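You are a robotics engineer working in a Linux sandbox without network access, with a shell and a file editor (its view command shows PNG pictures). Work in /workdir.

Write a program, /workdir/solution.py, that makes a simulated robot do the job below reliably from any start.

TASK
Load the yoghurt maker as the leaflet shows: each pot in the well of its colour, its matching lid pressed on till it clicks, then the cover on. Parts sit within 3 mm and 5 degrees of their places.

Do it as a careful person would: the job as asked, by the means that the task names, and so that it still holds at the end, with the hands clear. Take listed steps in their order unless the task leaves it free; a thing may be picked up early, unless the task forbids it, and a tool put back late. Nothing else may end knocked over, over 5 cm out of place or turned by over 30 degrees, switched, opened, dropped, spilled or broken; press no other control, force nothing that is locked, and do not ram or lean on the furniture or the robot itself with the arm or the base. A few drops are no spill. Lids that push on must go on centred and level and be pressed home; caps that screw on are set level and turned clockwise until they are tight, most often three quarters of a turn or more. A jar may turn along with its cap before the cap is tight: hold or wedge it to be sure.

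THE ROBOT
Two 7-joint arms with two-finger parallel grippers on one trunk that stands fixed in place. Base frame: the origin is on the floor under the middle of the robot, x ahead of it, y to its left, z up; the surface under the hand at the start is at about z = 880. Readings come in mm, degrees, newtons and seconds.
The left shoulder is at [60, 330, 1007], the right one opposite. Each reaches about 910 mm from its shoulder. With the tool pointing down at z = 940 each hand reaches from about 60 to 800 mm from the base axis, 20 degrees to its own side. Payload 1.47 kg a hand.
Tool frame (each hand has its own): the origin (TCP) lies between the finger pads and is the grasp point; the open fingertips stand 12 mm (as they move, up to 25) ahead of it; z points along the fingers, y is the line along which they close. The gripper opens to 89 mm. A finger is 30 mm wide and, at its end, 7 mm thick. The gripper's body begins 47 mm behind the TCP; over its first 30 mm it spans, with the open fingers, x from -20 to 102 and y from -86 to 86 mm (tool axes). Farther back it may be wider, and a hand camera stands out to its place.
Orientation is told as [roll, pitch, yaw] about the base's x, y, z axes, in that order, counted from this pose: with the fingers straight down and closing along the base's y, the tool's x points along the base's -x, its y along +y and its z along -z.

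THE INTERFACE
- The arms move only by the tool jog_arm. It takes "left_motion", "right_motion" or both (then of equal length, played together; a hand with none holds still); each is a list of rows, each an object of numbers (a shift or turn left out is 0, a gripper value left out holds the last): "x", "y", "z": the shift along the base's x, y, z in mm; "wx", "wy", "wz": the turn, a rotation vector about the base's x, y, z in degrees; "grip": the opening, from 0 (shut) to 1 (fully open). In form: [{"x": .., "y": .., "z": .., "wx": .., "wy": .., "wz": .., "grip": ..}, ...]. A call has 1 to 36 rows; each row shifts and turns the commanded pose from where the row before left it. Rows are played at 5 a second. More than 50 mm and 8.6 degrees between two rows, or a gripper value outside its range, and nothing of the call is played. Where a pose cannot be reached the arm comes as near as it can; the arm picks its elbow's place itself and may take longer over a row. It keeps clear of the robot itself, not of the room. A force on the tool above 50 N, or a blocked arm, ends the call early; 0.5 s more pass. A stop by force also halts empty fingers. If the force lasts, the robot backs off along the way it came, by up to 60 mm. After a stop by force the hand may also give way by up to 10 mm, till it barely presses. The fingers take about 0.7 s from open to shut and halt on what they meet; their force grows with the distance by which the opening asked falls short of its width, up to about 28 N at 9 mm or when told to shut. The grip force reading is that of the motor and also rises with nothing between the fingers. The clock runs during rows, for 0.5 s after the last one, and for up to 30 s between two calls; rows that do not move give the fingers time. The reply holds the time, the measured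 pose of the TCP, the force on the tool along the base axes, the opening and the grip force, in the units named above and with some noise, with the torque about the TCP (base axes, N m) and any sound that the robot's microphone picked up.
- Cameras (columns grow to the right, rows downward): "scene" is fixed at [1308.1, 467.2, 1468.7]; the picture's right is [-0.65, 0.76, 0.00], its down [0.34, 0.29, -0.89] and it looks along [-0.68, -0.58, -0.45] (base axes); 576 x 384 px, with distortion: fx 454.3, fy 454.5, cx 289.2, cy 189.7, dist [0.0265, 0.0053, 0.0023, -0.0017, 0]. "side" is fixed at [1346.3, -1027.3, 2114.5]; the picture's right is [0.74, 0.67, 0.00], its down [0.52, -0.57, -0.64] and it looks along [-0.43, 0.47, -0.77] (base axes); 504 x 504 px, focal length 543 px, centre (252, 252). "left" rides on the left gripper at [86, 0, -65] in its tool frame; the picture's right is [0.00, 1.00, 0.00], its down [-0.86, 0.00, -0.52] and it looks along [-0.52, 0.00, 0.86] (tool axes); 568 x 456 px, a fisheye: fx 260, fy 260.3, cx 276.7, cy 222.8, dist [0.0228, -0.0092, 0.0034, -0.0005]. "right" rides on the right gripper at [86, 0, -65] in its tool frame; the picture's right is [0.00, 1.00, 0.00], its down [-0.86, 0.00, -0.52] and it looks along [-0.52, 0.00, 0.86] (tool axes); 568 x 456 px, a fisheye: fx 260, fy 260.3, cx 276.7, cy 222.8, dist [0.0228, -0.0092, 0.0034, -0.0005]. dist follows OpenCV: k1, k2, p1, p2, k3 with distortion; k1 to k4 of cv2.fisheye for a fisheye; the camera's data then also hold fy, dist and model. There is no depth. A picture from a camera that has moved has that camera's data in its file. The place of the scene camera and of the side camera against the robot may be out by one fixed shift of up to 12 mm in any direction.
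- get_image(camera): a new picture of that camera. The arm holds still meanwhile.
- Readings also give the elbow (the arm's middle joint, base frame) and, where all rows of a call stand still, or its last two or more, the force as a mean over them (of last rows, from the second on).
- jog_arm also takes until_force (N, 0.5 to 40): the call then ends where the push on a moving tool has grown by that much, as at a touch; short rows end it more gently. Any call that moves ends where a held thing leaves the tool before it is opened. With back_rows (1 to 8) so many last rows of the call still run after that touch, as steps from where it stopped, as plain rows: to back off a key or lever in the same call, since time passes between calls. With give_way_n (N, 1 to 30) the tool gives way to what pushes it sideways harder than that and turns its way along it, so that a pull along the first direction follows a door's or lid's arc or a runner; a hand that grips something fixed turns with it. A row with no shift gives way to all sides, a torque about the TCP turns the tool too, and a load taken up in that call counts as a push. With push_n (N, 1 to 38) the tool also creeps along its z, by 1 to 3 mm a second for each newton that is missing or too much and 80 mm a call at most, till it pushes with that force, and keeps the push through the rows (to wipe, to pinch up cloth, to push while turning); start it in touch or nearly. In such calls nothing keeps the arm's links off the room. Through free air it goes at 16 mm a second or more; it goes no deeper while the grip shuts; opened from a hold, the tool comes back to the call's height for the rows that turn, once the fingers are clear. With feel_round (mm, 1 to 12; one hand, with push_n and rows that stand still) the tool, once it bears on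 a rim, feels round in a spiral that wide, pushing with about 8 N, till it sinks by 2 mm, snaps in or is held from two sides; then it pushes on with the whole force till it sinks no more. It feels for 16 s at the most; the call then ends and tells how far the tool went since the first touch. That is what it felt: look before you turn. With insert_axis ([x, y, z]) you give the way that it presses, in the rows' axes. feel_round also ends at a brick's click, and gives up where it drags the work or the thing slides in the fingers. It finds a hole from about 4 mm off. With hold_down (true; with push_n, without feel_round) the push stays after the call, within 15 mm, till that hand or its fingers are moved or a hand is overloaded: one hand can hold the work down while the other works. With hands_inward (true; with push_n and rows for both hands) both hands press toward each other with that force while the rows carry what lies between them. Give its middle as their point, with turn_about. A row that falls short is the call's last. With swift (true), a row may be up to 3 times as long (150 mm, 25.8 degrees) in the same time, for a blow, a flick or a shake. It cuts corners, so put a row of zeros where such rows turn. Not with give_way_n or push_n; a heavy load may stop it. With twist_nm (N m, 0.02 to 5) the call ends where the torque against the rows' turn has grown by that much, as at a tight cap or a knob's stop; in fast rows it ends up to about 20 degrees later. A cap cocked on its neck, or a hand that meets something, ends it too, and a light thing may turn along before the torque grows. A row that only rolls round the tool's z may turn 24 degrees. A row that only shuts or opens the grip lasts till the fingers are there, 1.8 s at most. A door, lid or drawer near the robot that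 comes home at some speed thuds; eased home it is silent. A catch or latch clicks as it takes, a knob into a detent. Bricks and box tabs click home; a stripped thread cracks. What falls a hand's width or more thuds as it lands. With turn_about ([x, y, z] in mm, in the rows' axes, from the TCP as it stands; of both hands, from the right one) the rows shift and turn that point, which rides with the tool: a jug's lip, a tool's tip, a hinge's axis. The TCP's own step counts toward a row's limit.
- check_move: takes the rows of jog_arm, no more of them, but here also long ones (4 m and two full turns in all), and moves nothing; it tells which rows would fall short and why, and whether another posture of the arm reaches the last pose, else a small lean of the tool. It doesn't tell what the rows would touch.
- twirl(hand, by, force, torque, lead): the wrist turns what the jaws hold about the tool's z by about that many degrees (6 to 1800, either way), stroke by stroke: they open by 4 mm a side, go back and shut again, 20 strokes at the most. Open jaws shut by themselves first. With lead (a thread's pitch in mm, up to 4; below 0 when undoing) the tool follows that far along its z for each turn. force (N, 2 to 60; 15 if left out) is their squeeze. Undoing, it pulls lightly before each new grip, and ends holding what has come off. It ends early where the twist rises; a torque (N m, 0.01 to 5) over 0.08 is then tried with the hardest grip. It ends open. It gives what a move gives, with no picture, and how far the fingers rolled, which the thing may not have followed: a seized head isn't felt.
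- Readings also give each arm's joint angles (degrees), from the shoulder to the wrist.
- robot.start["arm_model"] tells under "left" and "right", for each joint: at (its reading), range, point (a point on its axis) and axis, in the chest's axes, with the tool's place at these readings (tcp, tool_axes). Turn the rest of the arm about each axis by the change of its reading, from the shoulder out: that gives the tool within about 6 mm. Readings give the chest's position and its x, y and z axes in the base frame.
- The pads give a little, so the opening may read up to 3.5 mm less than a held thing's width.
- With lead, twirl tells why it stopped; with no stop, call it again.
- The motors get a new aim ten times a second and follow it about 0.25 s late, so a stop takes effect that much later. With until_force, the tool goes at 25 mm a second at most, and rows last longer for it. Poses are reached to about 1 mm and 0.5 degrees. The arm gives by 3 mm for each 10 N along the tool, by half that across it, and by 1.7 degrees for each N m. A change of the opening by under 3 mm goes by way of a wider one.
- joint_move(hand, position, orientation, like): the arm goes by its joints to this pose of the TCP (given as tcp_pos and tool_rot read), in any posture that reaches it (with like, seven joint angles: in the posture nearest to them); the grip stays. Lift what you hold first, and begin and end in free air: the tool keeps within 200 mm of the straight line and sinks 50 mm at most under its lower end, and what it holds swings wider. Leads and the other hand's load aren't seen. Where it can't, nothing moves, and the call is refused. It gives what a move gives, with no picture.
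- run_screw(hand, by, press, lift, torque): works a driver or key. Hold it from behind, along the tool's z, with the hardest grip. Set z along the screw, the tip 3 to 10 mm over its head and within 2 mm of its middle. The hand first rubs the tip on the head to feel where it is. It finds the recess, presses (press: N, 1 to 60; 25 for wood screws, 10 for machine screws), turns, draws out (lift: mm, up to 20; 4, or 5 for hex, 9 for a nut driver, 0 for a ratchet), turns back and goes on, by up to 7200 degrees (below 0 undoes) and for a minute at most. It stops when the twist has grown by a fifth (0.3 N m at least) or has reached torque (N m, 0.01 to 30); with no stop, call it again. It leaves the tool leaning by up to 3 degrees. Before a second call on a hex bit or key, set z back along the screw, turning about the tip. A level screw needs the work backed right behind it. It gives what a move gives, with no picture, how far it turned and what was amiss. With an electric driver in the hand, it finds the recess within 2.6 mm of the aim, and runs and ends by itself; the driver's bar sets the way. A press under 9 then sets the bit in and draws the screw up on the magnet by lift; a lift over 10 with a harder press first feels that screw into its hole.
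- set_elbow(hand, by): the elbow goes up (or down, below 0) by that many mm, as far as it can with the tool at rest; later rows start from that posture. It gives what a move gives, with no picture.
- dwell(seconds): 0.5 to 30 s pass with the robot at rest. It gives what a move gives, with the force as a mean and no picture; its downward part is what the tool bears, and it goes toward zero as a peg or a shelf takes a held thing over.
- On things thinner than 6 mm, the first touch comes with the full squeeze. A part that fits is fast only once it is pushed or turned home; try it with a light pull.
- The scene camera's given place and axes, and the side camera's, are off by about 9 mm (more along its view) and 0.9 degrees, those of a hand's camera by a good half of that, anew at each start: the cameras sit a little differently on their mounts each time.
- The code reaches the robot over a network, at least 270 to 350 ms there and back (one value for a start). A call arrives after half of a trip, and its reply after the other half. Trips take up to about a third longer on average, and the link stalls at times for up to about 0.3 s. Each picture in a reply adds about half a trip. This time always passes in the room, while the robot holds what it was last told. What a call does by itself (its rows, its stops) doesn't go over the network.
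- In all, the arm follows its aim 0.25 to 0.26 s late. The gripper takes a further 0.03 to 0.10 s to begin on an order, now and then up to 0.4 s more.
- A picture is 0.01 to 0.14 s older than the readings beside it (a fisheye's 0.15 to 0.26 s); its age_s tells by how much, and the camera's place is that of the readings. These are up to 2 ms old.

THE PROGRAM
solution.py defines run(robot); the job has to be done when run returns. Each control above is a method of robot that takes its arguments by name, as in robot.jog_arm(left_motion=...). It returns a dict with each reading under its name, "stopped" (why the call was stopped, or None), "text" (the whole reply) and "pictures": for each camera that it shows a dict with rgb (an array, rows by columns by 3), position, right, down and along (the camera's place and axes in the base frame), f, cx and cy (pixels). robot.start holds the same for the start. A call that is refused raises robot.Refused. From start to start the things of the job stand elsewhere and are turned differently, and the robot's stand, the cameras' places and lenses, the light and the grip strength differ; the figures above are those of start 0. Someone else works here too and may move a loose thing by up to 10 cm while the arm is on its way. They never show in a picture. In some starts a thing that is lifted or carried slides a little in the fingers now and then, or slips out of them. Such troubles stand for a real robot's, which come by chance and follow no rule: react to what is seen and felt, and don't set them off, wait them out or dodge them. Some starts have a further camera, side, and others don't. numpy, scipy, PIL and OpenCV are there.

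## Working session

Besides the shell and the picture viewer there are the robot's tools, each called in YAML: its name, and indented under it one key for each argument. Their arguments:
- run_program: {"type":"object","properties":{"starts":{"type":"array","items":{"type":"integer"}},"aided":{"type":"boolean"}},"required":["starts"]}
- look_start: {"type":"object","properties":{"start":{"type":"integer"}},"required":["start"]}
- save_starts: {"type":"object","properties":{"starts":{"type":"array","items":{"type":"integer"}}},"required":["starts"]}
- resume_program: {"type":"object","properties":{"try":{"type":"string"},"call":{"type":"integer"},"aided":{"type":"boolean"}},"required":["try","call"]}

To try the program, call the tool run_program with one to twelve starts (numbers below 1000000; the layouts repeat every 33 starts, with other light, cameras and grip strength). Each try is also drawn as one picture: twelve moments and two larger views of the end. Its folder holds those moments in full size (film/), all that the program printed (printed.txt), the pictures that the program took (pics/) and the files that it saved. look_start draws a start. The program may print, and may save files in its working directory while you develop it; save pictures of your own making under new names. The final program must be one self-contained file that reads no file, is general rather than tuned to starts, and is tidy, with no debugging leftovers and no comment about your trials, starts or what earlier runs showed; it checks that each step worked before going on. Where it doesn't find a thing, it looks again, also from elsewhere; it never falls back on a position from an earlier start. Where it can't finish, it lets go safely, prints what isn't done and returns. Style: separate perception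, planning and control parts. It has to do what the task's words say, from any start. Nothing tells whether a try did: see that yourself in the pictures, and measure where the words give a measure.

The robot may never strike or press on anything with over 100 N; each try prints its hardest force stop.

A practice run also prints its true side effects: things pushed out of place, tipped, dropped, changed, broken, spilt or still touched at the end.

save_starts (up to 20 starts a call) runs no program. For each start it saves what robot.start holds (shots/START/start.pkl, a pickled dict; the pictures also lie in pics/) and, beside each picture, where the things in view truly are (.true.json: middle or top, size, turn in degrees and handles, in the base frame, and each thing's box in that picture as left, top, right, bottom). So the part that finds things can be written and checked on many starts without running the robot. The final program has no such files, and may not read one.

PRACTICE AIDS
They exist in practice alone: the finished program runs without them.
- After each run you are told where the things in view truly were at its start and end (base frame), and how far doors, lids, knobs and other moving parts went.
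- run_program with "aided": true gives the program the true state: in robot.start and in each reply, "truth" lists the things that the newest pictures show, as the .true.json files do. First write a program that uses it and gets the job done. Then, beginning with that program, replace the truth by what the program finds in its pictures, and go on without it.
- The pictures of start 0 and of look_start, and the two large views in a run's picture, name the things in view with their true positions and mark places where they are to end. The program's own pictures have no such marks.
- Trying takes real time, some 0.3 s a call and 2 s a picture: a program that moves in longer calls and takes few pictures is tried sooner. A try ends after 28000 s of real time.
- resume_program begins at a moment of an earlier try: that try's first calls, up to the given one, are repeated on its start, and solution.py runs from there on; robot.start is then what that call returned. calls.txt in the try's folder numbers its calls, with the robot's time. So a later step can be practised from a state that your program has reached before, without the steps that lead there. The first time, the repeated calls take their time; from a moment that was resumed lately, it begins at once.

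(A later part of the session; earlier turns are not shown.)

View /workdir/v/s0_right.png

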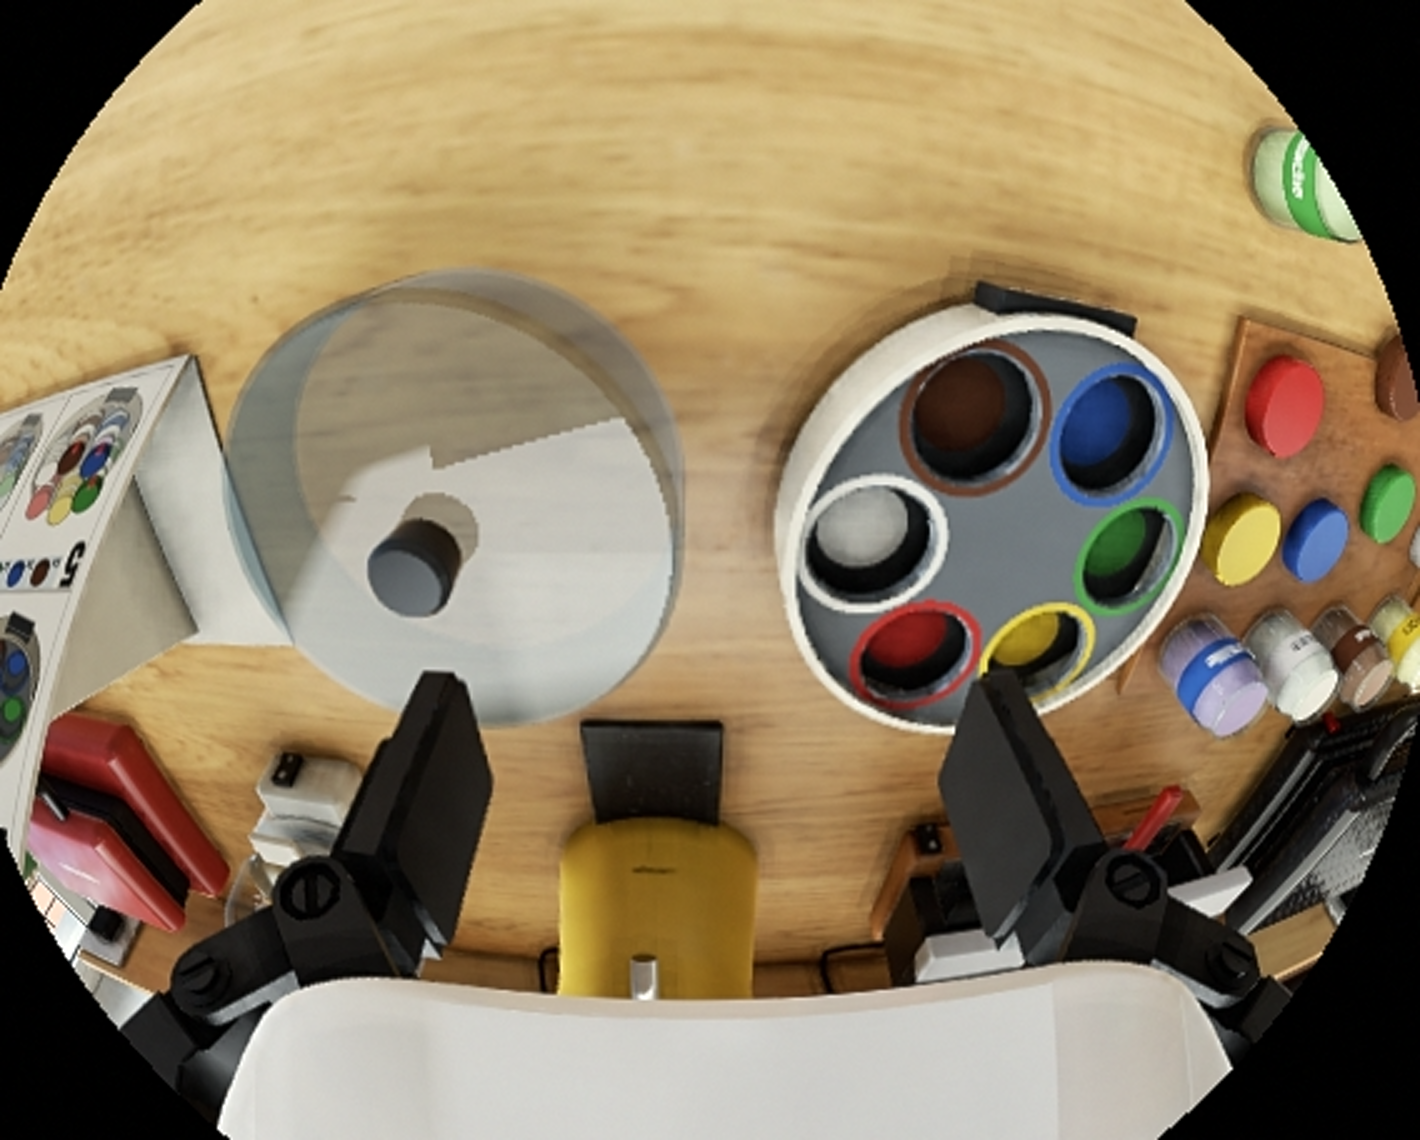

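View /workdir/v/s0_scene.png

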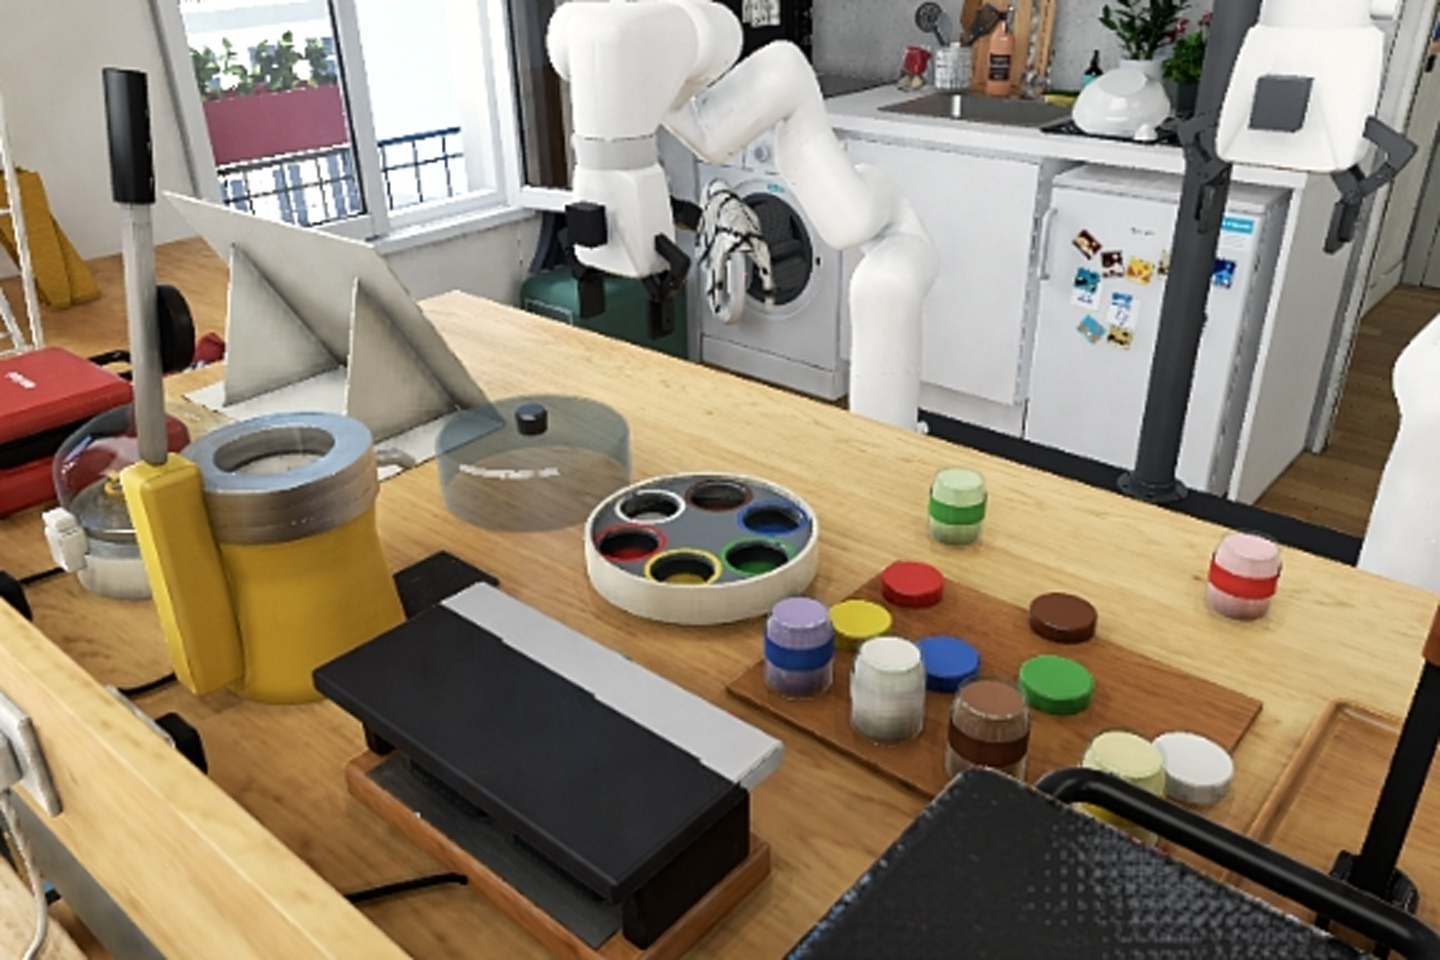

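View /workdir/v/s2_right.png

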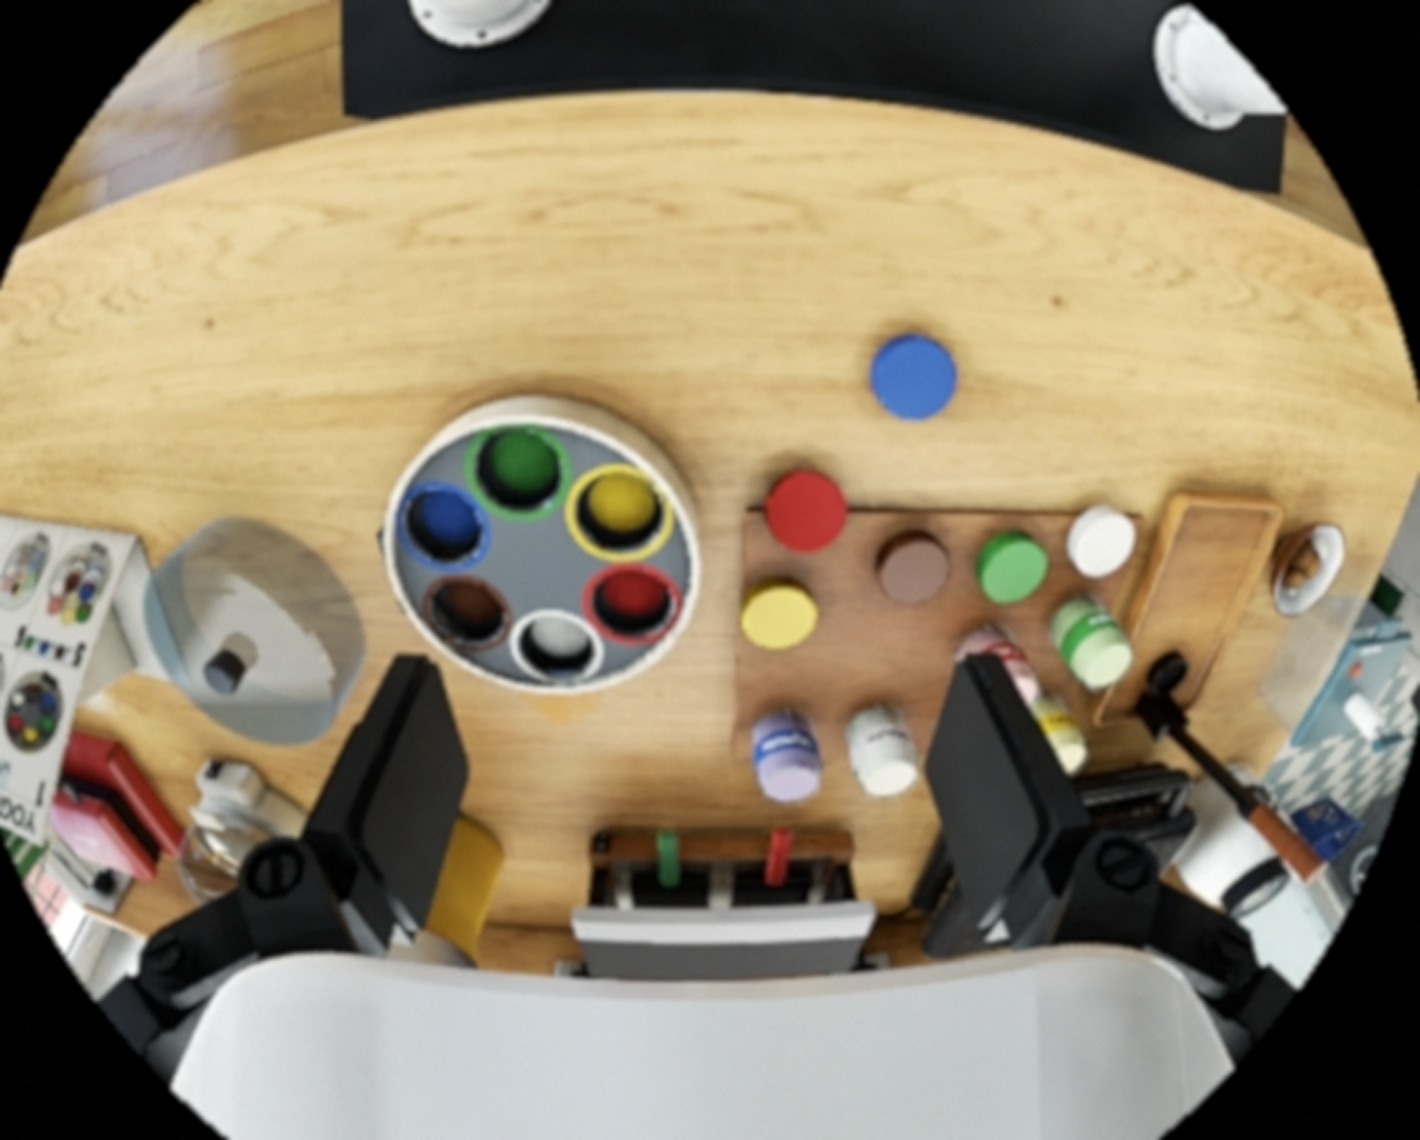

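```bash
cd /workdir; mkdir -p dev; cat > dev/geo.py <<'E'
import numpy as np, cv2, pickle, json, glob
from scipy.spatial.transform import Rotation as Rot
class Cam:
    def __init__(s,p):
        s.rgb=p.get('rgb'); s.pos=np.array(p['position'],float)
        R=np.array([p['right'],p['down'],p['along']],float).T
        u,_,vt=np.linalg.svd(R); s.R=u@vt
        s.f=np.array([p['f'],p.get('fy',p['f'])]); s.c=np.array([p['cx'],p['cy']])
        s.model=p.get('model'); s.dist=np.array(p.get('dist',[0]*5),float)
    def project(s,P):
        q=(np.asarray(P,float)-s.pos)@s.R
        if s.model=='fisheye':
            r=np.hypot(q[...,0],q[...,1]); t=np.arctan2(r,q[...,2]); k=s.dist; t2=t*t
            d=t*(1+t2*(k[0]+t2*(k[1]+t2*(k[2]+t2*k[3]))))
            return q[...,:2]*(d/np.maximum(r,1e-9))[...,None]*s.f+s.c
        x=q[...,0]/q[...,2]; y=q[...,1]/q[...,2]; r2=x*x+y*y; k=s.dist
        g=1+r2*(k[0]+r2*(k[1]+r2*k[4]))
        return np.stack([x*g+2*k[2]*x*y+k[3]*(r2+2*x*x), y*g+k[2]*(r2+2*y*y)+2*k[3]*x*y],-1)*s.f+s.c
    def ray(s,uv):
        n=(np.asarray(uv,float)-s.c)/s.f
        if s.model=='fisheye':
            d=np.linalg.norm(n,axis=-1); t=d.copy(); k=s.dist
            for _ in range(10):
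                t2=t*t; t=d/(1+t2*(k[0]+t2*(k[1]+t2*(k[2]+t2*k[3]))))
            q=np.concatenate([n*(np.sin(t)/np.maximum(d,1e-9))[...,None],np.cos(t)[...,None]],-1)
        else:
            x,y=n[...,0].copy(),n[...,1].copy(); k=s.dist
            for _ in range(10):
                r2=x*x+y*y; g=1+r2*(k[0]+r2*(k[1]+r2*k[4]))
                x,y=(n[...,0]-2*k[2]*x*y-k[3]*(r2+2*x*x))/g,(n[...,1]-k[2]*(r2+2*y*y)-2*k[3]*x*y)/g
            q=np.stack([x,y,np.ones_like(x)],-1); q/=np.linalg.norm(q,axis=-1,keepdims=True)
        return q@s.R.T
    def hit(s,uv,z):
        r=s.ray(uv); return s.pos+r*((z-s.pos[2])/r[...,2])[...,None]
def load(s):
    d=pickle.load(open(f'/workdir/shots/{s}/start.pkl','rb'))
    T={}
    for f in glob.glob(f'/workdir/shots/{s}/pics/*.true.json'):
        for t in json.load(open(f))['things']: T[t['name']]=t
    return d,T
def loadpic(path):
    p=json.load(open(path[:-4]+'.json')); p['rgb']=cv2.imread(path)[:,:,::-1].copy(); return p
def ortho(cam,z,x0,x1,y0,y1,res=1.0):
    xs=np.arange(x1,x0,-res); ys=np.arange(y1,y0,-res)
    X,Y=np.meshgrid(xs,ys,indexing='ij')
    uv=cam.project(np.stack([X,Y,np.full_like(X,z)],-1)).astype(np.float32)
    return cv2.remap(cam.rgb,uv[...,0],uv[...,1],cv2.INTER_CUBIC)
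E
cat > /tmp/a.py <<'E'
import sys; sys.path.insert(0,'dev')
from geo import *
d,T=load(0); c=Cam(d['pictures']['side'])
print(c.hit([(128,287),(178,330),(48,450),(0,410)],880))
ims=[]
for s in range(12):
    d,T=load(s); c=Cam(d['pictures']['side'])
    im=ortho(c,880,100,1150,-1200,800,3.3).copy(); cv2.putText(im,str(s),(5,20),0,0.7,(255,0,0),2); ims.append(im)
cv2.imwrite('v/a.png',np.vstack([np.hstack(ims[i:i+3]) for i in range(0,12,3)])[:,:,::-1])
E
python3 /tmp/a.py
```

```text
[[  492.15160638  -598.91199098   880.        ]
 [  698.17907803  -600.46826552   880.        ]
 [  711.06882439 -1013.07988007   880.        ]
 [  546.26263035 -1034.40854756   880.        ]]
```

View /workdir/v/a.png

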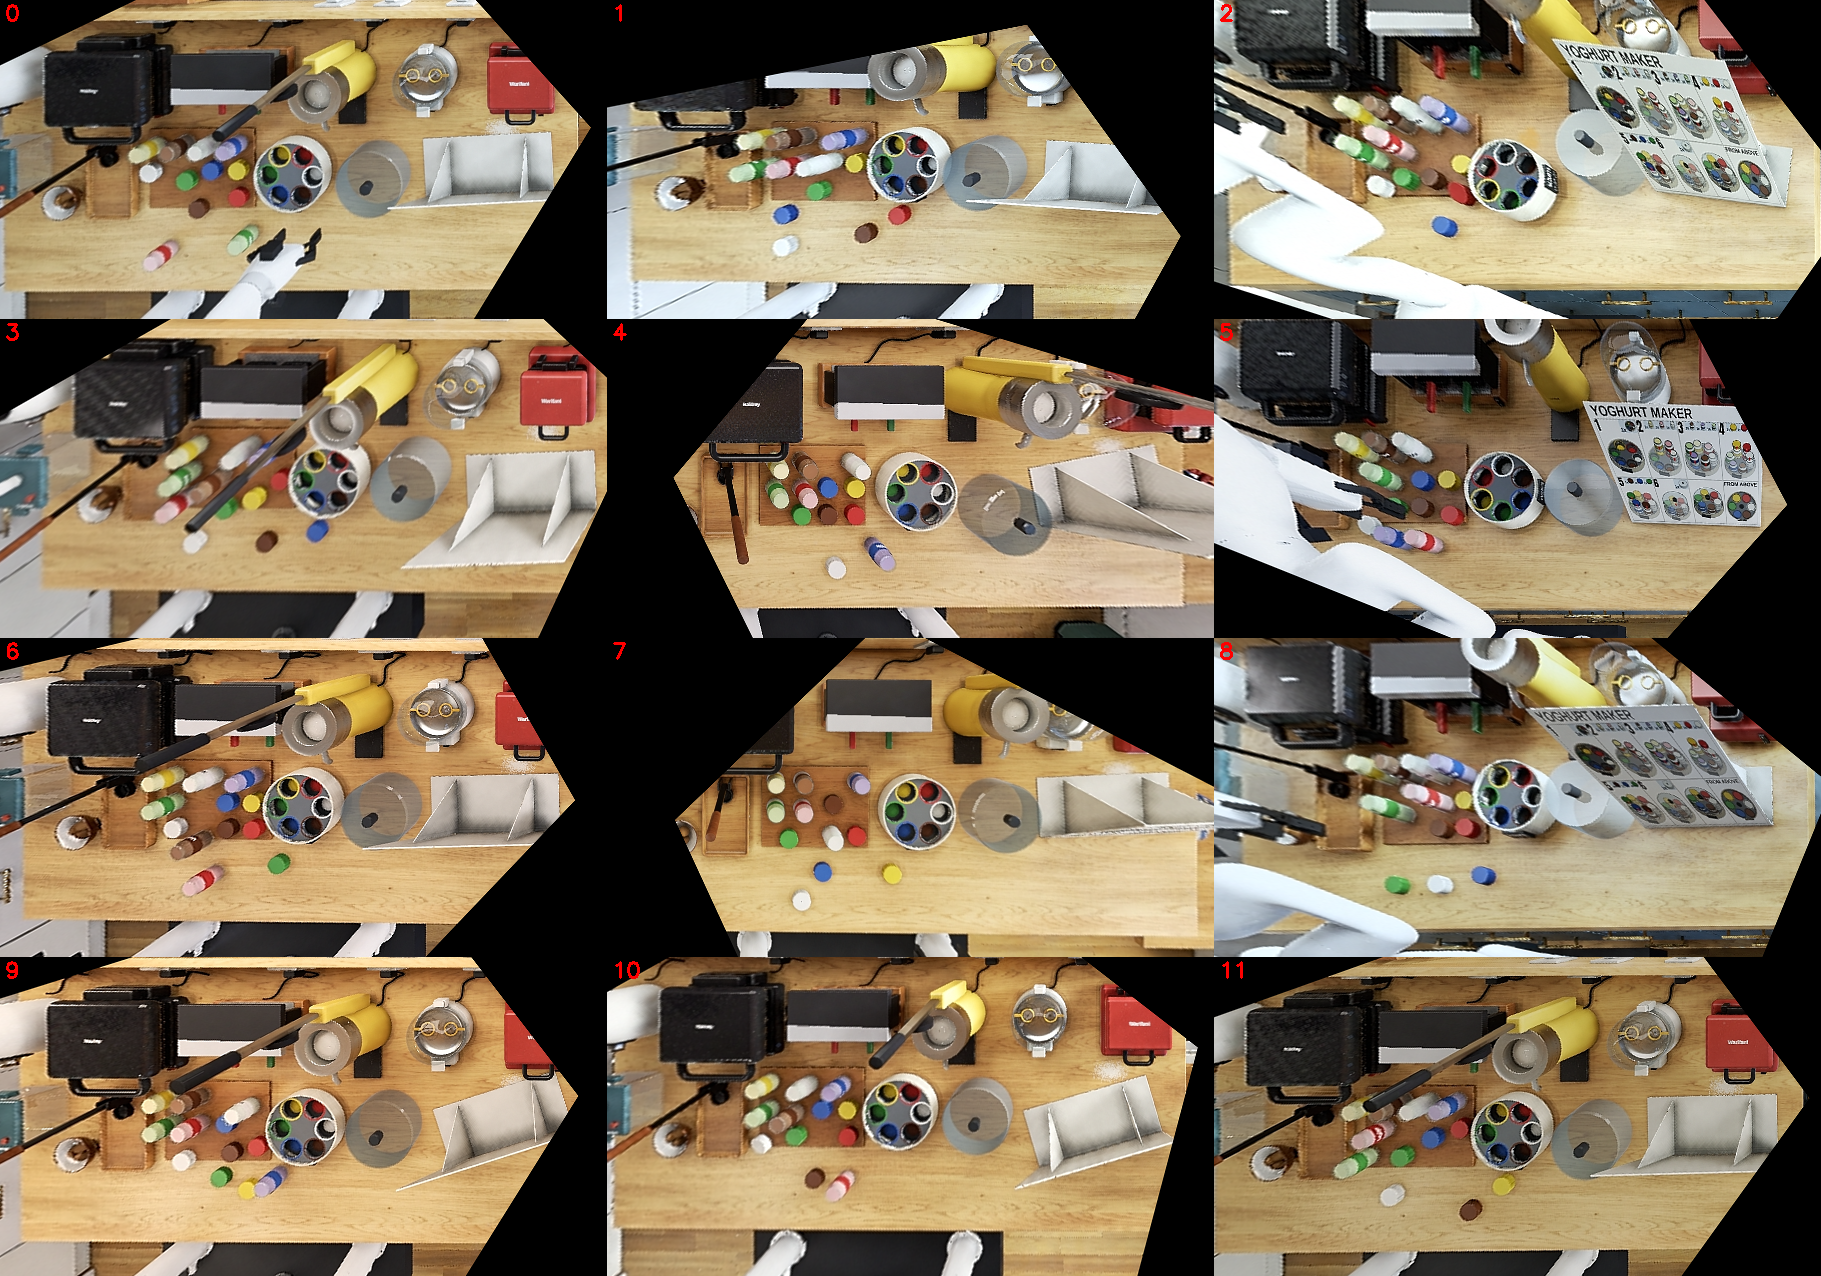

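```bash
cd /workdir; cat > dev/base.py <<'E'
import numpy as np, time
from scipy.spatial.transform import Rotation as Rot
R0=np.diag([-1.,1,-1])
def rot(r,p,y): return Rot.from_euler('xyz',[r,p,y],degrees=True).as_matrix()@R0
class H:
    def __init__(s,robot):
        s.r=robot; s.last=robot.start
    def pose(s,h): return np.array(s.last[h+'_tcp_pos']),rot(*s.last[h+'_tool_rot'])
    def rows(s,h,p,R,step=45,ang=8,grip=None):
        p0,Ra=s.pose(h); d=np.array(p)-p0; w=Rot.from_matrix(R@Ra.T).as_rotvec(degrees=True)
        n=int(max(1,np.ceil(np.linalg.norm(d)/step),np.ceil(np.linalg.norm(w)/ang)))
        row=dict(zip(['x','y','z','wx','wy','wz'],map(float,np.r_[d,w]/n)))
        if grip is not None: row['grip']=grip
        return [row]*n
    def jog(s,h,rows,**k):
        s.last=s.r.jog_arm(**{h+'_motion':rows},**k); L=s.last
        print(round(L['clock'],1),h,L[h+'_tcp_pos'],L[h+'_tool_rot'],'F',L[h+'_wrist_force'],'T',L[h+'_ft_torque'],'gap',L[h+'_finger_gap'],L[h+'_gripper_force'],'J',L[h+'_joint angles'],L['stopped'],list(L.get('pictures',{})), [l for l in L['text'].split('\n') if not l.startswith(('left_','right_','chest','clock'))])
        return L
    def go(s,h,p,rpy,step=45,grip=None,**k):
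        R=rot(*rpy) if len(np.shape(rpy))==1 else rpy
        return s.jog(h,s.rows(h,p,R,step,grip=grip),**k)
    def pic(s,c):
        L=s.r.get_image(camera=c); print('pic',c,list(L.keys()) if not hasattr(s,'once') else ''); s.once=1; return L['pictures'][c]
E
cat dev/base.py > solution.py; cat >> solution.py <<'E'
def run(robot):
    h=H(robot)
    print([a for a in dir(robot) if not a.startswith('__')])
    L=h.go('right',(400,-600,1200),(0,0,0)); print(L['text']); print(L.keys())
    h.go('right',(420,-760,1200),(0,-45,0)); h.pic('right')
    h.go('right',(470,-720,1180),(0,-45,0)); h.pic('right')
    h.go('right',(470,-860,1180),(0,-45,0)); h.pic('right')
    h.go('right',(400,-600,1200),(0,0,0))
    h.go('right',(640,-184,1050),(0,0,0)); h.pic('right')
    h.go('right',(600,-184,1000),(0,0,0)); h.pic('right')
    h.go('right',(480,-184,1000),(0,-40,0)); h.pic('right')
    h.go('right',(420,-25,1050),(0,0,0)); h.pic('right')
    h.go('right',(397,-25,990),(0,0,0)); h.pic('right')
    h.go('right',(523,3,990),(0,0,0)); h.pic('right')
    h.go('right',(523,3,930),(0,0,0)); h.pic('right')
    h.go('right',(523,3,1050),(0,0,0))
    h.go('right',(590,-444,1050),(0,0,0)); h.pic('right')
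    print(robot.check_move(right_motion=[dict(x=200,y=400)])['text'])
    h.go('left',(349,239,1000),(0,0,0)); h.pic('left')
    h.go('left',(349,239,1000),(0,0,0),grip=0.75); h.pic('left')
    h.go('left',(349,239,1000),(0,0,0),grip=0.); h.pic('left')
    h.pic('scene')
E
```

```text
(no output)
```

run_program:
  starts: [0]
  aided: true

```text
start 0: the program ran to its end; ended at 39 s after 33 calls; force stops 0; side effects: none; picture: runs/003_start0/film.png
truly, at the start (base frame, mm): yoghurt maker middle [603.0, -184.0, 905.0], turned -92.0 degrees; plain yoghurt pot middle [697.0, 89.0, 925.0], turned -92.0 degrees; strawberry yoghurt pot middle [349.0, 239.0, 916.0], turned -144.0 degrees; lemon yoghurt pot middle [691.0, 271.0, 925.0], turned -78.0 degrees; pistachio yoghurt pot middle [397.0, -25.0, 916.0], turned -14.0 degrees; blueberry yoghurt pot middle [697.0, 3.0, 925.0], turned -83.0 degrees; chocolate yoghurt pot middle [697.0, 175.0, 925.0], turned -101.0 degrees; yoghurt maker cover middle [591.0, -444.0, 927.0], turned -84.0 degrees; white pot lid middle [604.0, 290.0, 897.0], turned -33.0 degrees; red pot lid middle [523.0, 3.0, 897.0], turned 90.0 degrees; yellow pot lid middle [610.0, 3.0, 897.0], turned 90.0 degrees; green pot lid middle [577.0, 172.0, 897.0], turned 22.0 degrees; blue pot lid middle [610.0, 89.0, 897.0], turned 90.0 degrees; brown pot lid middle [485.0, 134.0, 897.0], turned -135.0 degrees; reamer middle [920.0, -360.0, 1051.0], turned to 0.0 degrees (shut 0.0, open 90.0); citrus press middle [891.0, -360.0, 988.0], turned -90.0 degrees
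truly, at the end (base frame, mm): yoghurt maker middle [603.0, -184.0, 905.0], turned -92.0 degrees; plain yoghurt pot middle [697.0, 89.0, 925.0], turned -92.0 degrees; strawberry yoghurt pot middle [349.0, 239.0, 916.0], turned -144.0 degrees; lemon yoghurt pot middle [691.0, 271.0, 925.0], turned -78.0 degrees; pistachio yoghurt pot middle [397.0, -25.0, 916.0], turned -14.0 degrees; blueberry yoghurt pot middle [697.0, 3.0, 925.0], turned -83.0 degrees; chocolate yoghurt pot middle [697.0, 175.0, 925.0], turned -101.0 degrees; yoghurt maker cover middle [591.0, -444.0, 927.0], turned -84.0 degrees; white pot lid middle [604.0, 290.0, 897.0], turned -33.0 degrees; red pot lid middle [523.0, 3.0, 897.0], turned 90.0 degrees; yellow pot lid middle [610.0, 3.0, 897.0], turned 90.0 degrees; green pot lid middle [577.0, 172.0, 897.0], turned 22.0 degrees; blue pot lid middle [610.0, 89.0, 897.0], turned 90.0 degrees; brown pot lid middle [485.0, 134.0, 897.0], turned -135.0 degrees; yoghurt pot board middle [610.0, 132.0, 884.0], turned -90.0 degrees; switch middle [802.0, -632.0, 902.0], turned to -7.0 degrees (shut -7.0, open 7.0)
truly, parts that move: reamer turns from 0 (shut) to 90 (open) degrees: 0 at the start, 0 to 0 on the way, 0 at the end; lever turns from 0 (shut) to 85 (open) degrees: 0.1 at the start, 0.1 to 0.1 on the way, 0.1 at the end; switch turns from -7 (shut) to 7 (open) degrees: -7 at the start, -7 to -7 on the way, -7 at the end; second upper bench drawer from the left slides from 0 (shut) to 405 (open) mm: 0 at the start, 0 to 0 on the way, 0 at the end
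p 88.7 0.1 J [118.2, -91.6, -56.0, 146.8, -102.9, 104.3, -102.9] None [] ["right joints allow a turn about the tool's z of: [280.0, -70.0]"]
pic right 
19.8 right [422.0, -25.8, 1051.1] [-0.1, 0.0, -0.1] F [0.0, 0.5, 0.2] T [0.01, -0.02, -0.03] gap 88.7 0.0 J [158.4, -73.4, -58.9, 98.2, -66.7, 116.9, -93.1] None [] ["right joints allow a turn about the tool's z of: [310.0, -80.0]"]
pic right 
21.6 right [395.6, -26.4, 990.5] [0.0, -0.1, -0.1] F [0.4, 0.4, 0.0] T [-0.03, 0.02, -0.03] gap 88.7 0.1 J [154.4, -80.0, -61.4, 111.0, -69.3, 112.2, -87.9] None [] ["right joints allow a turn about the tool's z of: [300.0, -90.0]"]
pic right 
23.5 right [523.8, 3.0, 989.8] [0.0, 0.4, 0.0] F [0.1, 0.1, 0.5] T [-0.03, -0.02, -0.01] gap 88.7 0.1 J [166.3, -76.0, -69.5, 82.5, -77.5, 111.7, -106.2] None [] ["right joints allow a turn about the tool's z of: [300.0, -70.0]"]
pic right 
25.3 right [523.7, 4.7, 929.3] [0.3, -0.2, 0.1] F [0.2, -0.1, -0.5] T [-0.04, -0.03, 0.01] gap 88.7 0.0 J [163.1, -81.7, -72.9, 90.0, -81.4, 106.6, -104.4] None [] ["right joints allow a turn about the tool's z of: [300.0, -70.0]"]
pic right 
27.3 right [523.0, 1.2, 1048.4] [-0.3, 0.0, 0.1] F [0.6, -0.3, -0.2] T [-0.02, 0.03, -0.02] gap 88.7 0.0 J [169.9, -69.7, -67.7, 73.9, -75.0, 116.3, -108.8] None [] ["right joints allow a turn about the tool's z of: [300.0, -60.0]"]
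30.3 right [589.5, -443.7, 1051.2] [0.1, -0.1, 0.1] F [0.7, 0.1, -0.2] T [-0.03, 0.01, 0.04] gap 88.7 0.0 J [122.0, -79.1, -55.5, 81.3, -82.7, 125.3, -151.1] None [] ["right joints allow a turn about the tool's z of: [330.0, -20.0]"]
pic right 
right hand would fall short: row 1 (row 1: joint 1 at its end (1 is at the shoulder); short by 187.0 mm and 0.0 degrees; no clear posture reaches the last pose from here)
33.2 left [348.2, 238.3, 996.9] [0.1, 0.2, 0.0] F [-0.1, 0.0, -0.1] T [0.04, 0.0, 0.01] gap 88.7 0.2 J [64.2, -44.2, -36.0, 141.5, -24.7, 78.1, -137.8] None [] ["left joints allow a turn about the tool's z of: [90.0, -360.0]"]
pic left 
35.3 left [349.5, 239.1, 1001.3] [0.0, 0.0, 0.0] F [-0.2, -0.1, -0.1] T [-0.02, -0.02, 0.02] gap 66.7 0.1 J [64.2, -44.3, -35.8, 140.8, -24.6, 78.7, -138.0] None [] ["left joints allow a turn about the tool's z of: [90.0, -360.0]"]
pic left 
37.3 left [349.5, 239.1, 1001.2] [0.0, 0.0, 0.0] F [0.6, 0.6, -0.1] T [0.0, 0.0, -0.02] gap 0.0 21.7 J [64.2, -44.3, -35.8, 140.8, -24.6, 78.7, -138.0] None [] ["left joints allow a turn about the tool's z of: [90.0, -360.0]"]
pic left 
pic scene
```

```bash
cd /workdir; ls runs/003_start0 runs/003_start0/pics runs/003_start0/film; head -c 5000 runs/003_start0/printed.txt; cat runs/003_start0/calls.txt | head -20
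```

```text
runs/003_start0:
calls.txt
film
film.png
pics
printed.txt
solution.py

runs/003_start0/film:
00_0s.png
01_6s.png
02_6s.png
03_13s.png
04_20s.png
05_25s.png
06_25s.png
07_31s.png
08_38s.png
09_38s.png
10_38s.png
11_39s.png

runs/003_start0/pics:
000_left.json
000_left.png
000_right.json
000_right.png
000_scene.json
000_scene.png
000_side.json
000_side.png
003_right.json
003_right.png
006_right.json
006_right.png
008_right.json
008_right.png
012_right.json
012_right.png
014_right.json
014_right.png
016_right.json
016_right.png
019_right.json
019_right.png
021_right.json
021_right.png
023_right.json
023_right.png
026_right.json
026_right.png
029_right.json
029_right.png
033_left.json
033_left.png
035_left.json
035_left.png
038_left.json
038_left.png
039_scene.json
039_scene.png
['Refused', '_answer', '_n', 'start']
2.5 right [400.4, -601.2, 1201.1] [0.1, -0.2, -0.1] F [-0.9, 0.1, -0.2] T [0.02, 0.03, 0.02] gap 88.7 0.0 J [86.2, -57.0, -51.0, 74.7, -59.2, 130.6, -175.2] None [] ["right joints allow a turn about the tool's z of: [360.0, 0.0]"]
clock: 2.5
left_tcp_pos: [337.1, 199.0, 1225.8]
left_tool_rot: [0.0, 0.0, 0.0]
left_wrist_force: [0.9, 0.9, 0.7]
left_ft_torque: [0.01, 0.0, 0.02]
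left_finger_gap: 88.7
left_gripper_force: 0.1
left_joint angles: [71.0, -29.5, -27.1, 96.2, -13.8, 109.9, -137.8]
left_elbow: [48.4, 433.7, 1284.5]
right_tcp_pos: [400.4, -601.2, 1201.1]
right_tool_rot: [0.1, -0.2, -0.1]
right_wrist_force: [-0.9, 0.1, -0.2]
right_ft_torque: [0.02, 0.03, 0.02]
right_finger_gap: 88.7
right_gripper_force: 0.0
right_joint angles: [86.2, -57.0, -51.0, 74.7, -59.2, 130.6, -175.2]
right_elbow: [87.3, -560.4, 1195.1]
right joints allow a turn about the tool's z of: [360.0, 0.0]
chest position: [0.0, -0.2, 1007.0]
chest axes: [[1.0, -0.0001, 0.0], [0.0001, 1.0, 0.0001], [0.0, -0.0001, 1.0]]
dict_keys(['stopped', 'text', 'clock', 'left_tcp_pos', 'left_tool_rot', 'left_wrist_force', 'left_ft_torque', 'left_finger_gap', 'left_gripper_force', 'left_joint angles', 'left_elbow', 'right_tcp_pos', 'right_tool_rot', 'right_wrist_force', 'right_ft_torque', 'right_finger_gap', 'right_gripper_force', 'right_joint angles', 'right_elbow', "right joints allow a turn about the tool's z of", 'chest position', 'chest axes', 'truth', 'pictures'])
4.2 right [408.1, -661.9, 1199.1] [0.1, -17.7, 0.0] F [-0.9, 0.3, 0.2] T [0.0, 0.02, 0.01] gap 88.7 0.1 J [98.0, -82.0, -23.5, 82.3, -90.7, 139.1, -175.6] None [] ['right hand out of reach, approached as far as the arm can: row 3 (row 3: joint 7 at its end (1 is at the shoulder); short by 17.0 mm and 5.0 degrees)', "right joints allow a turn about the tool's z of: [350.0, 0.0]"]
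pic right ['stopped', 'text', 'taken', 'truth', 'pictures']
5.8 right [415.0, -667.8, 1195.0] [0.5, -21.0, -0.9] F [0.3, 0.7, 1.1] T [-0.03, 0.01, -0.01] gap 88.7 0.1 J [100.1, -86.0, -19.9, 85.1, -95.2, 139.1, -175.4] None [] ['right hand out of reach, approached as far as the arm can: row 1 (row 1: joint 7 at its end (1 is at the shoulder); short by 11.0 mm and 3.0 degrees)', "right joints allow a turn about the tool's z of: [340.0, 0.0]"]
pic right 
7.6 right [415.2, -671.4, 1193.5] [0.9, -21.3, -1.1] F [0.3, 0.1, 0.2] T [0.04, 0.0, -0.02] gap 88.7 0.1 J [93.9, -83.6, -26.3, 84.8, -88.0, 132.6, -175.4] None [] ['right hand out of reach, approached as far as the arm can: row 1 (row 1: joint 7 at its end (1 is at the shoulder); short by 38.0 mm and 5.0 degrees)', "right joints allow a turn about the tool's z of: [350.0, 0.0]"]
pic right 
9.6 right [400.6, -601.0, 1201.0] [0.0, -0.3, -0.3] F [0.0, 0.1, 0.6] T [-0.01, 0.04, -0.02] gap 88.7 0.0 J [102.4, -69.8, -33.6, 72.8, -79.3, 147.8, -167.7] None [] ["right joints allow a turn about the tool's z of: [360.0, 0.0]"]
12.8 right [639.7, -181.9, 1049.6] [-0.3, 0.0, 0.1] F [0.1, 0.3, 0.7] T [0.01, 0.04, -0.03] gap 88.7 0.0 J [156.7, -71.8, -65.4, 63.6, -83.4, 119.8, -134.1] None [] ["right joints allow a turn about the tool's z of: [310.0, -40.0]"]
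pic right 
14.7 right [599.3, -183.6, 1002.2] [0.2, 0.0, 0.2] F [1.2, 0.1, 0.0] T [0.02, -0.01, -0.01] gap 88.7 0.0 J [146.6, -80.6, -62.5, 84.4, -82.1, 117.8, -124.8] None [] ["right joints allow a turn about the tool's z of: [320.0, -50.0]"]
pic right 
17.3 right [479.6, -183.5, 997.9] [0.1, -40.0, -0.1] F [-0.4, -0.9, -0.2] T [-0.01, -0.03, 0.02] gap 88.7 0.1 J [118.2, -91.6, -56.0, 146.8, -102.9, 104.3, -102.9] None [] ["right joints allow a turn about the tool's z of: [280.0, -70.0]"]
pic right 
19.8 right [422.0, -25.8, 1051.1] [-0.1, 0.0, -0.1] F [0.0, 0.5, 0.2] T [0.01, -0.02, -0.03] gap 88.7 0.0 J [158.4, -73.4, -58.9, 98.2, -66.7, 116.9, -93.1] None [] ["right joints allow a turn about the tool's z of: [310.0, -80.0]"]
pic right 
21.6 right [395.6, -26.4, 990.5] [0.0, -0.1, -0.1] F [0.4, 0.4, 0.0] T [-0.03, 0.02, -0.03] gap 88.7 0.1 J [154.4, -80.0, -61.4, 111.0, -69.3, 112.2, -87.9] None [] ["right joints allow a turn about the tool's z of: [300.0, -90.0]"]
pic right 
23.5 right [523.8, 3.0, 989.8] [0.0, 0.4, 0.0] F [0.1, 0.1, 0.5] T [-0.03, -0.02, -0.01] gap 88.7 0.1 J [166.3, -76.0, -69.5, 82.5, -77.5, 111.7, -106.2] None [] ["right joints allow a turn about the tool's z of: [300.0, -70.0]"]
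pic right 
25.3 right [523.7, 4.7, 929.3] [0.3, -0.2, 0.1] F [0.2, -0.1, -0.5] T [-0.04, -0.03, 0.01] gap 88.7 0.0 J [163.1, -81.7, -72.9, 90.0, -81.4, 106.6, -104.4] None [] ["right joints allow a turn about the tool's z of: [300.0, -70.0]"]
pic right 
27.3 right [523.0, 1.2, 1048.4] [-0.3, 0.0, 0.1] F [0.6, -0.3, -0.2] T [-0.02, 0.03, -0.02] gap 88.7 0.0 J [169.9, -69.7, -67.7, 73.9, -75.0, 116.3, -108.8] None [] ["right joints allow a turn about the tool's z of: [300.0, -60.0]"]
30.3 right [589.5, -443.7, 1051.2] [0.1, -0.1, 0.1] F [0.7, 0.1, -0.2] T [-0.03, 0.01, 0.04] gap 88.7 0.0 1 2.5 s jog_arm
2 4.2 s jog_arm
3 4.5 s get_image
4 5.8 s jog_arm
5 6.1 s get_image
6 7.6 s jog_arm
7 8.0 s get_image
8 9.6 s jog_arm
9 12.8 s jog_arm
10 13.2 s get_image
11 14.7 s jog_arm
12 15.1 s get_image
13 17.3 s jog_arm
14 17.6 s get_image
15 19.8 s jog_arm
16 20.2 s get_image
17 21.6 s jog_arm
18 21.9 s get_image
19 23.5 s jog_arm
20 23.9 s get_image
```

```bash
cd /workdir; cat > dev/mont.py <<'E'
import sys,cv2,numpy as np,os
def mont(files,out,cols=3,z=1.0):
    ims=[]
    for f in files:
        im=cv2.imread(f); im=cv2.resize(im,None,fx=z,fy=z,interpolation=cv2.INTER_CUBIC)
        cv2.putText(im,os.path.basename(f),(3,15),0,0.5,(0,0,255),2); ims.append(im)
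    h=max(i.shape[0] for i in ims); w=max(i.shape[1] for i in ims)
    ims=[cv2.copyMakeBorder(i,0,h-i.shape[0],0,w-i.shape[1],0) for i in ims]
    while len(ims)%cols: ims.append(np.zeros_like(ims[0]))
    cv2.imwrite(out,np.vstack([np.hstack(ims[i:i+cols]) for i in range(0,len(ims),cols)]))
if __name__=='__main__':
    mont(sys.argv[3:],'/workdir/v/m.png',int(sys.argv[1]),float(sys.argv[2]))
E
cat > /tmp/a.py <<'E'
import sys; sys.path.insert(0,'dev')
from geo import *
c=Cam(loadpic('runs/003_start0/pics/006_right.png'))
# virtual pinhole toward leaflet
a=np.array([540,-810,1010.])-c.pos; a/=np.linalg.norm(a); r=np.cross(a,[0,0,1]); r/=np.linalg.norm(r); dn=np.cross(a,r)
u,v=np.meshgrid(np.arange(-800,800),np.arange(-550,550)); P=c.pos+a*1000+u[...,None]*r+v[...,None]*dn
uv=c.project(P).astype(np.float32); cv2.imwrite('v/a.png',cv2.remap(c.rgb,uv[...,0],uv[...,1],cv2.INTER_CUBIC)[:,:,::-1])
E
python3 /tmp/a.py; cd runs/003_start0/pics; python3 ../../../dev/mont.py 3 1 012_right.png 014_right.png 016_right.png 019_right.png 021_right.png 023_right.png 026_right.png 029_right.png 033_left.png 035_left.png 038_left.png 039_scene.png
```

```text
(no output)
```

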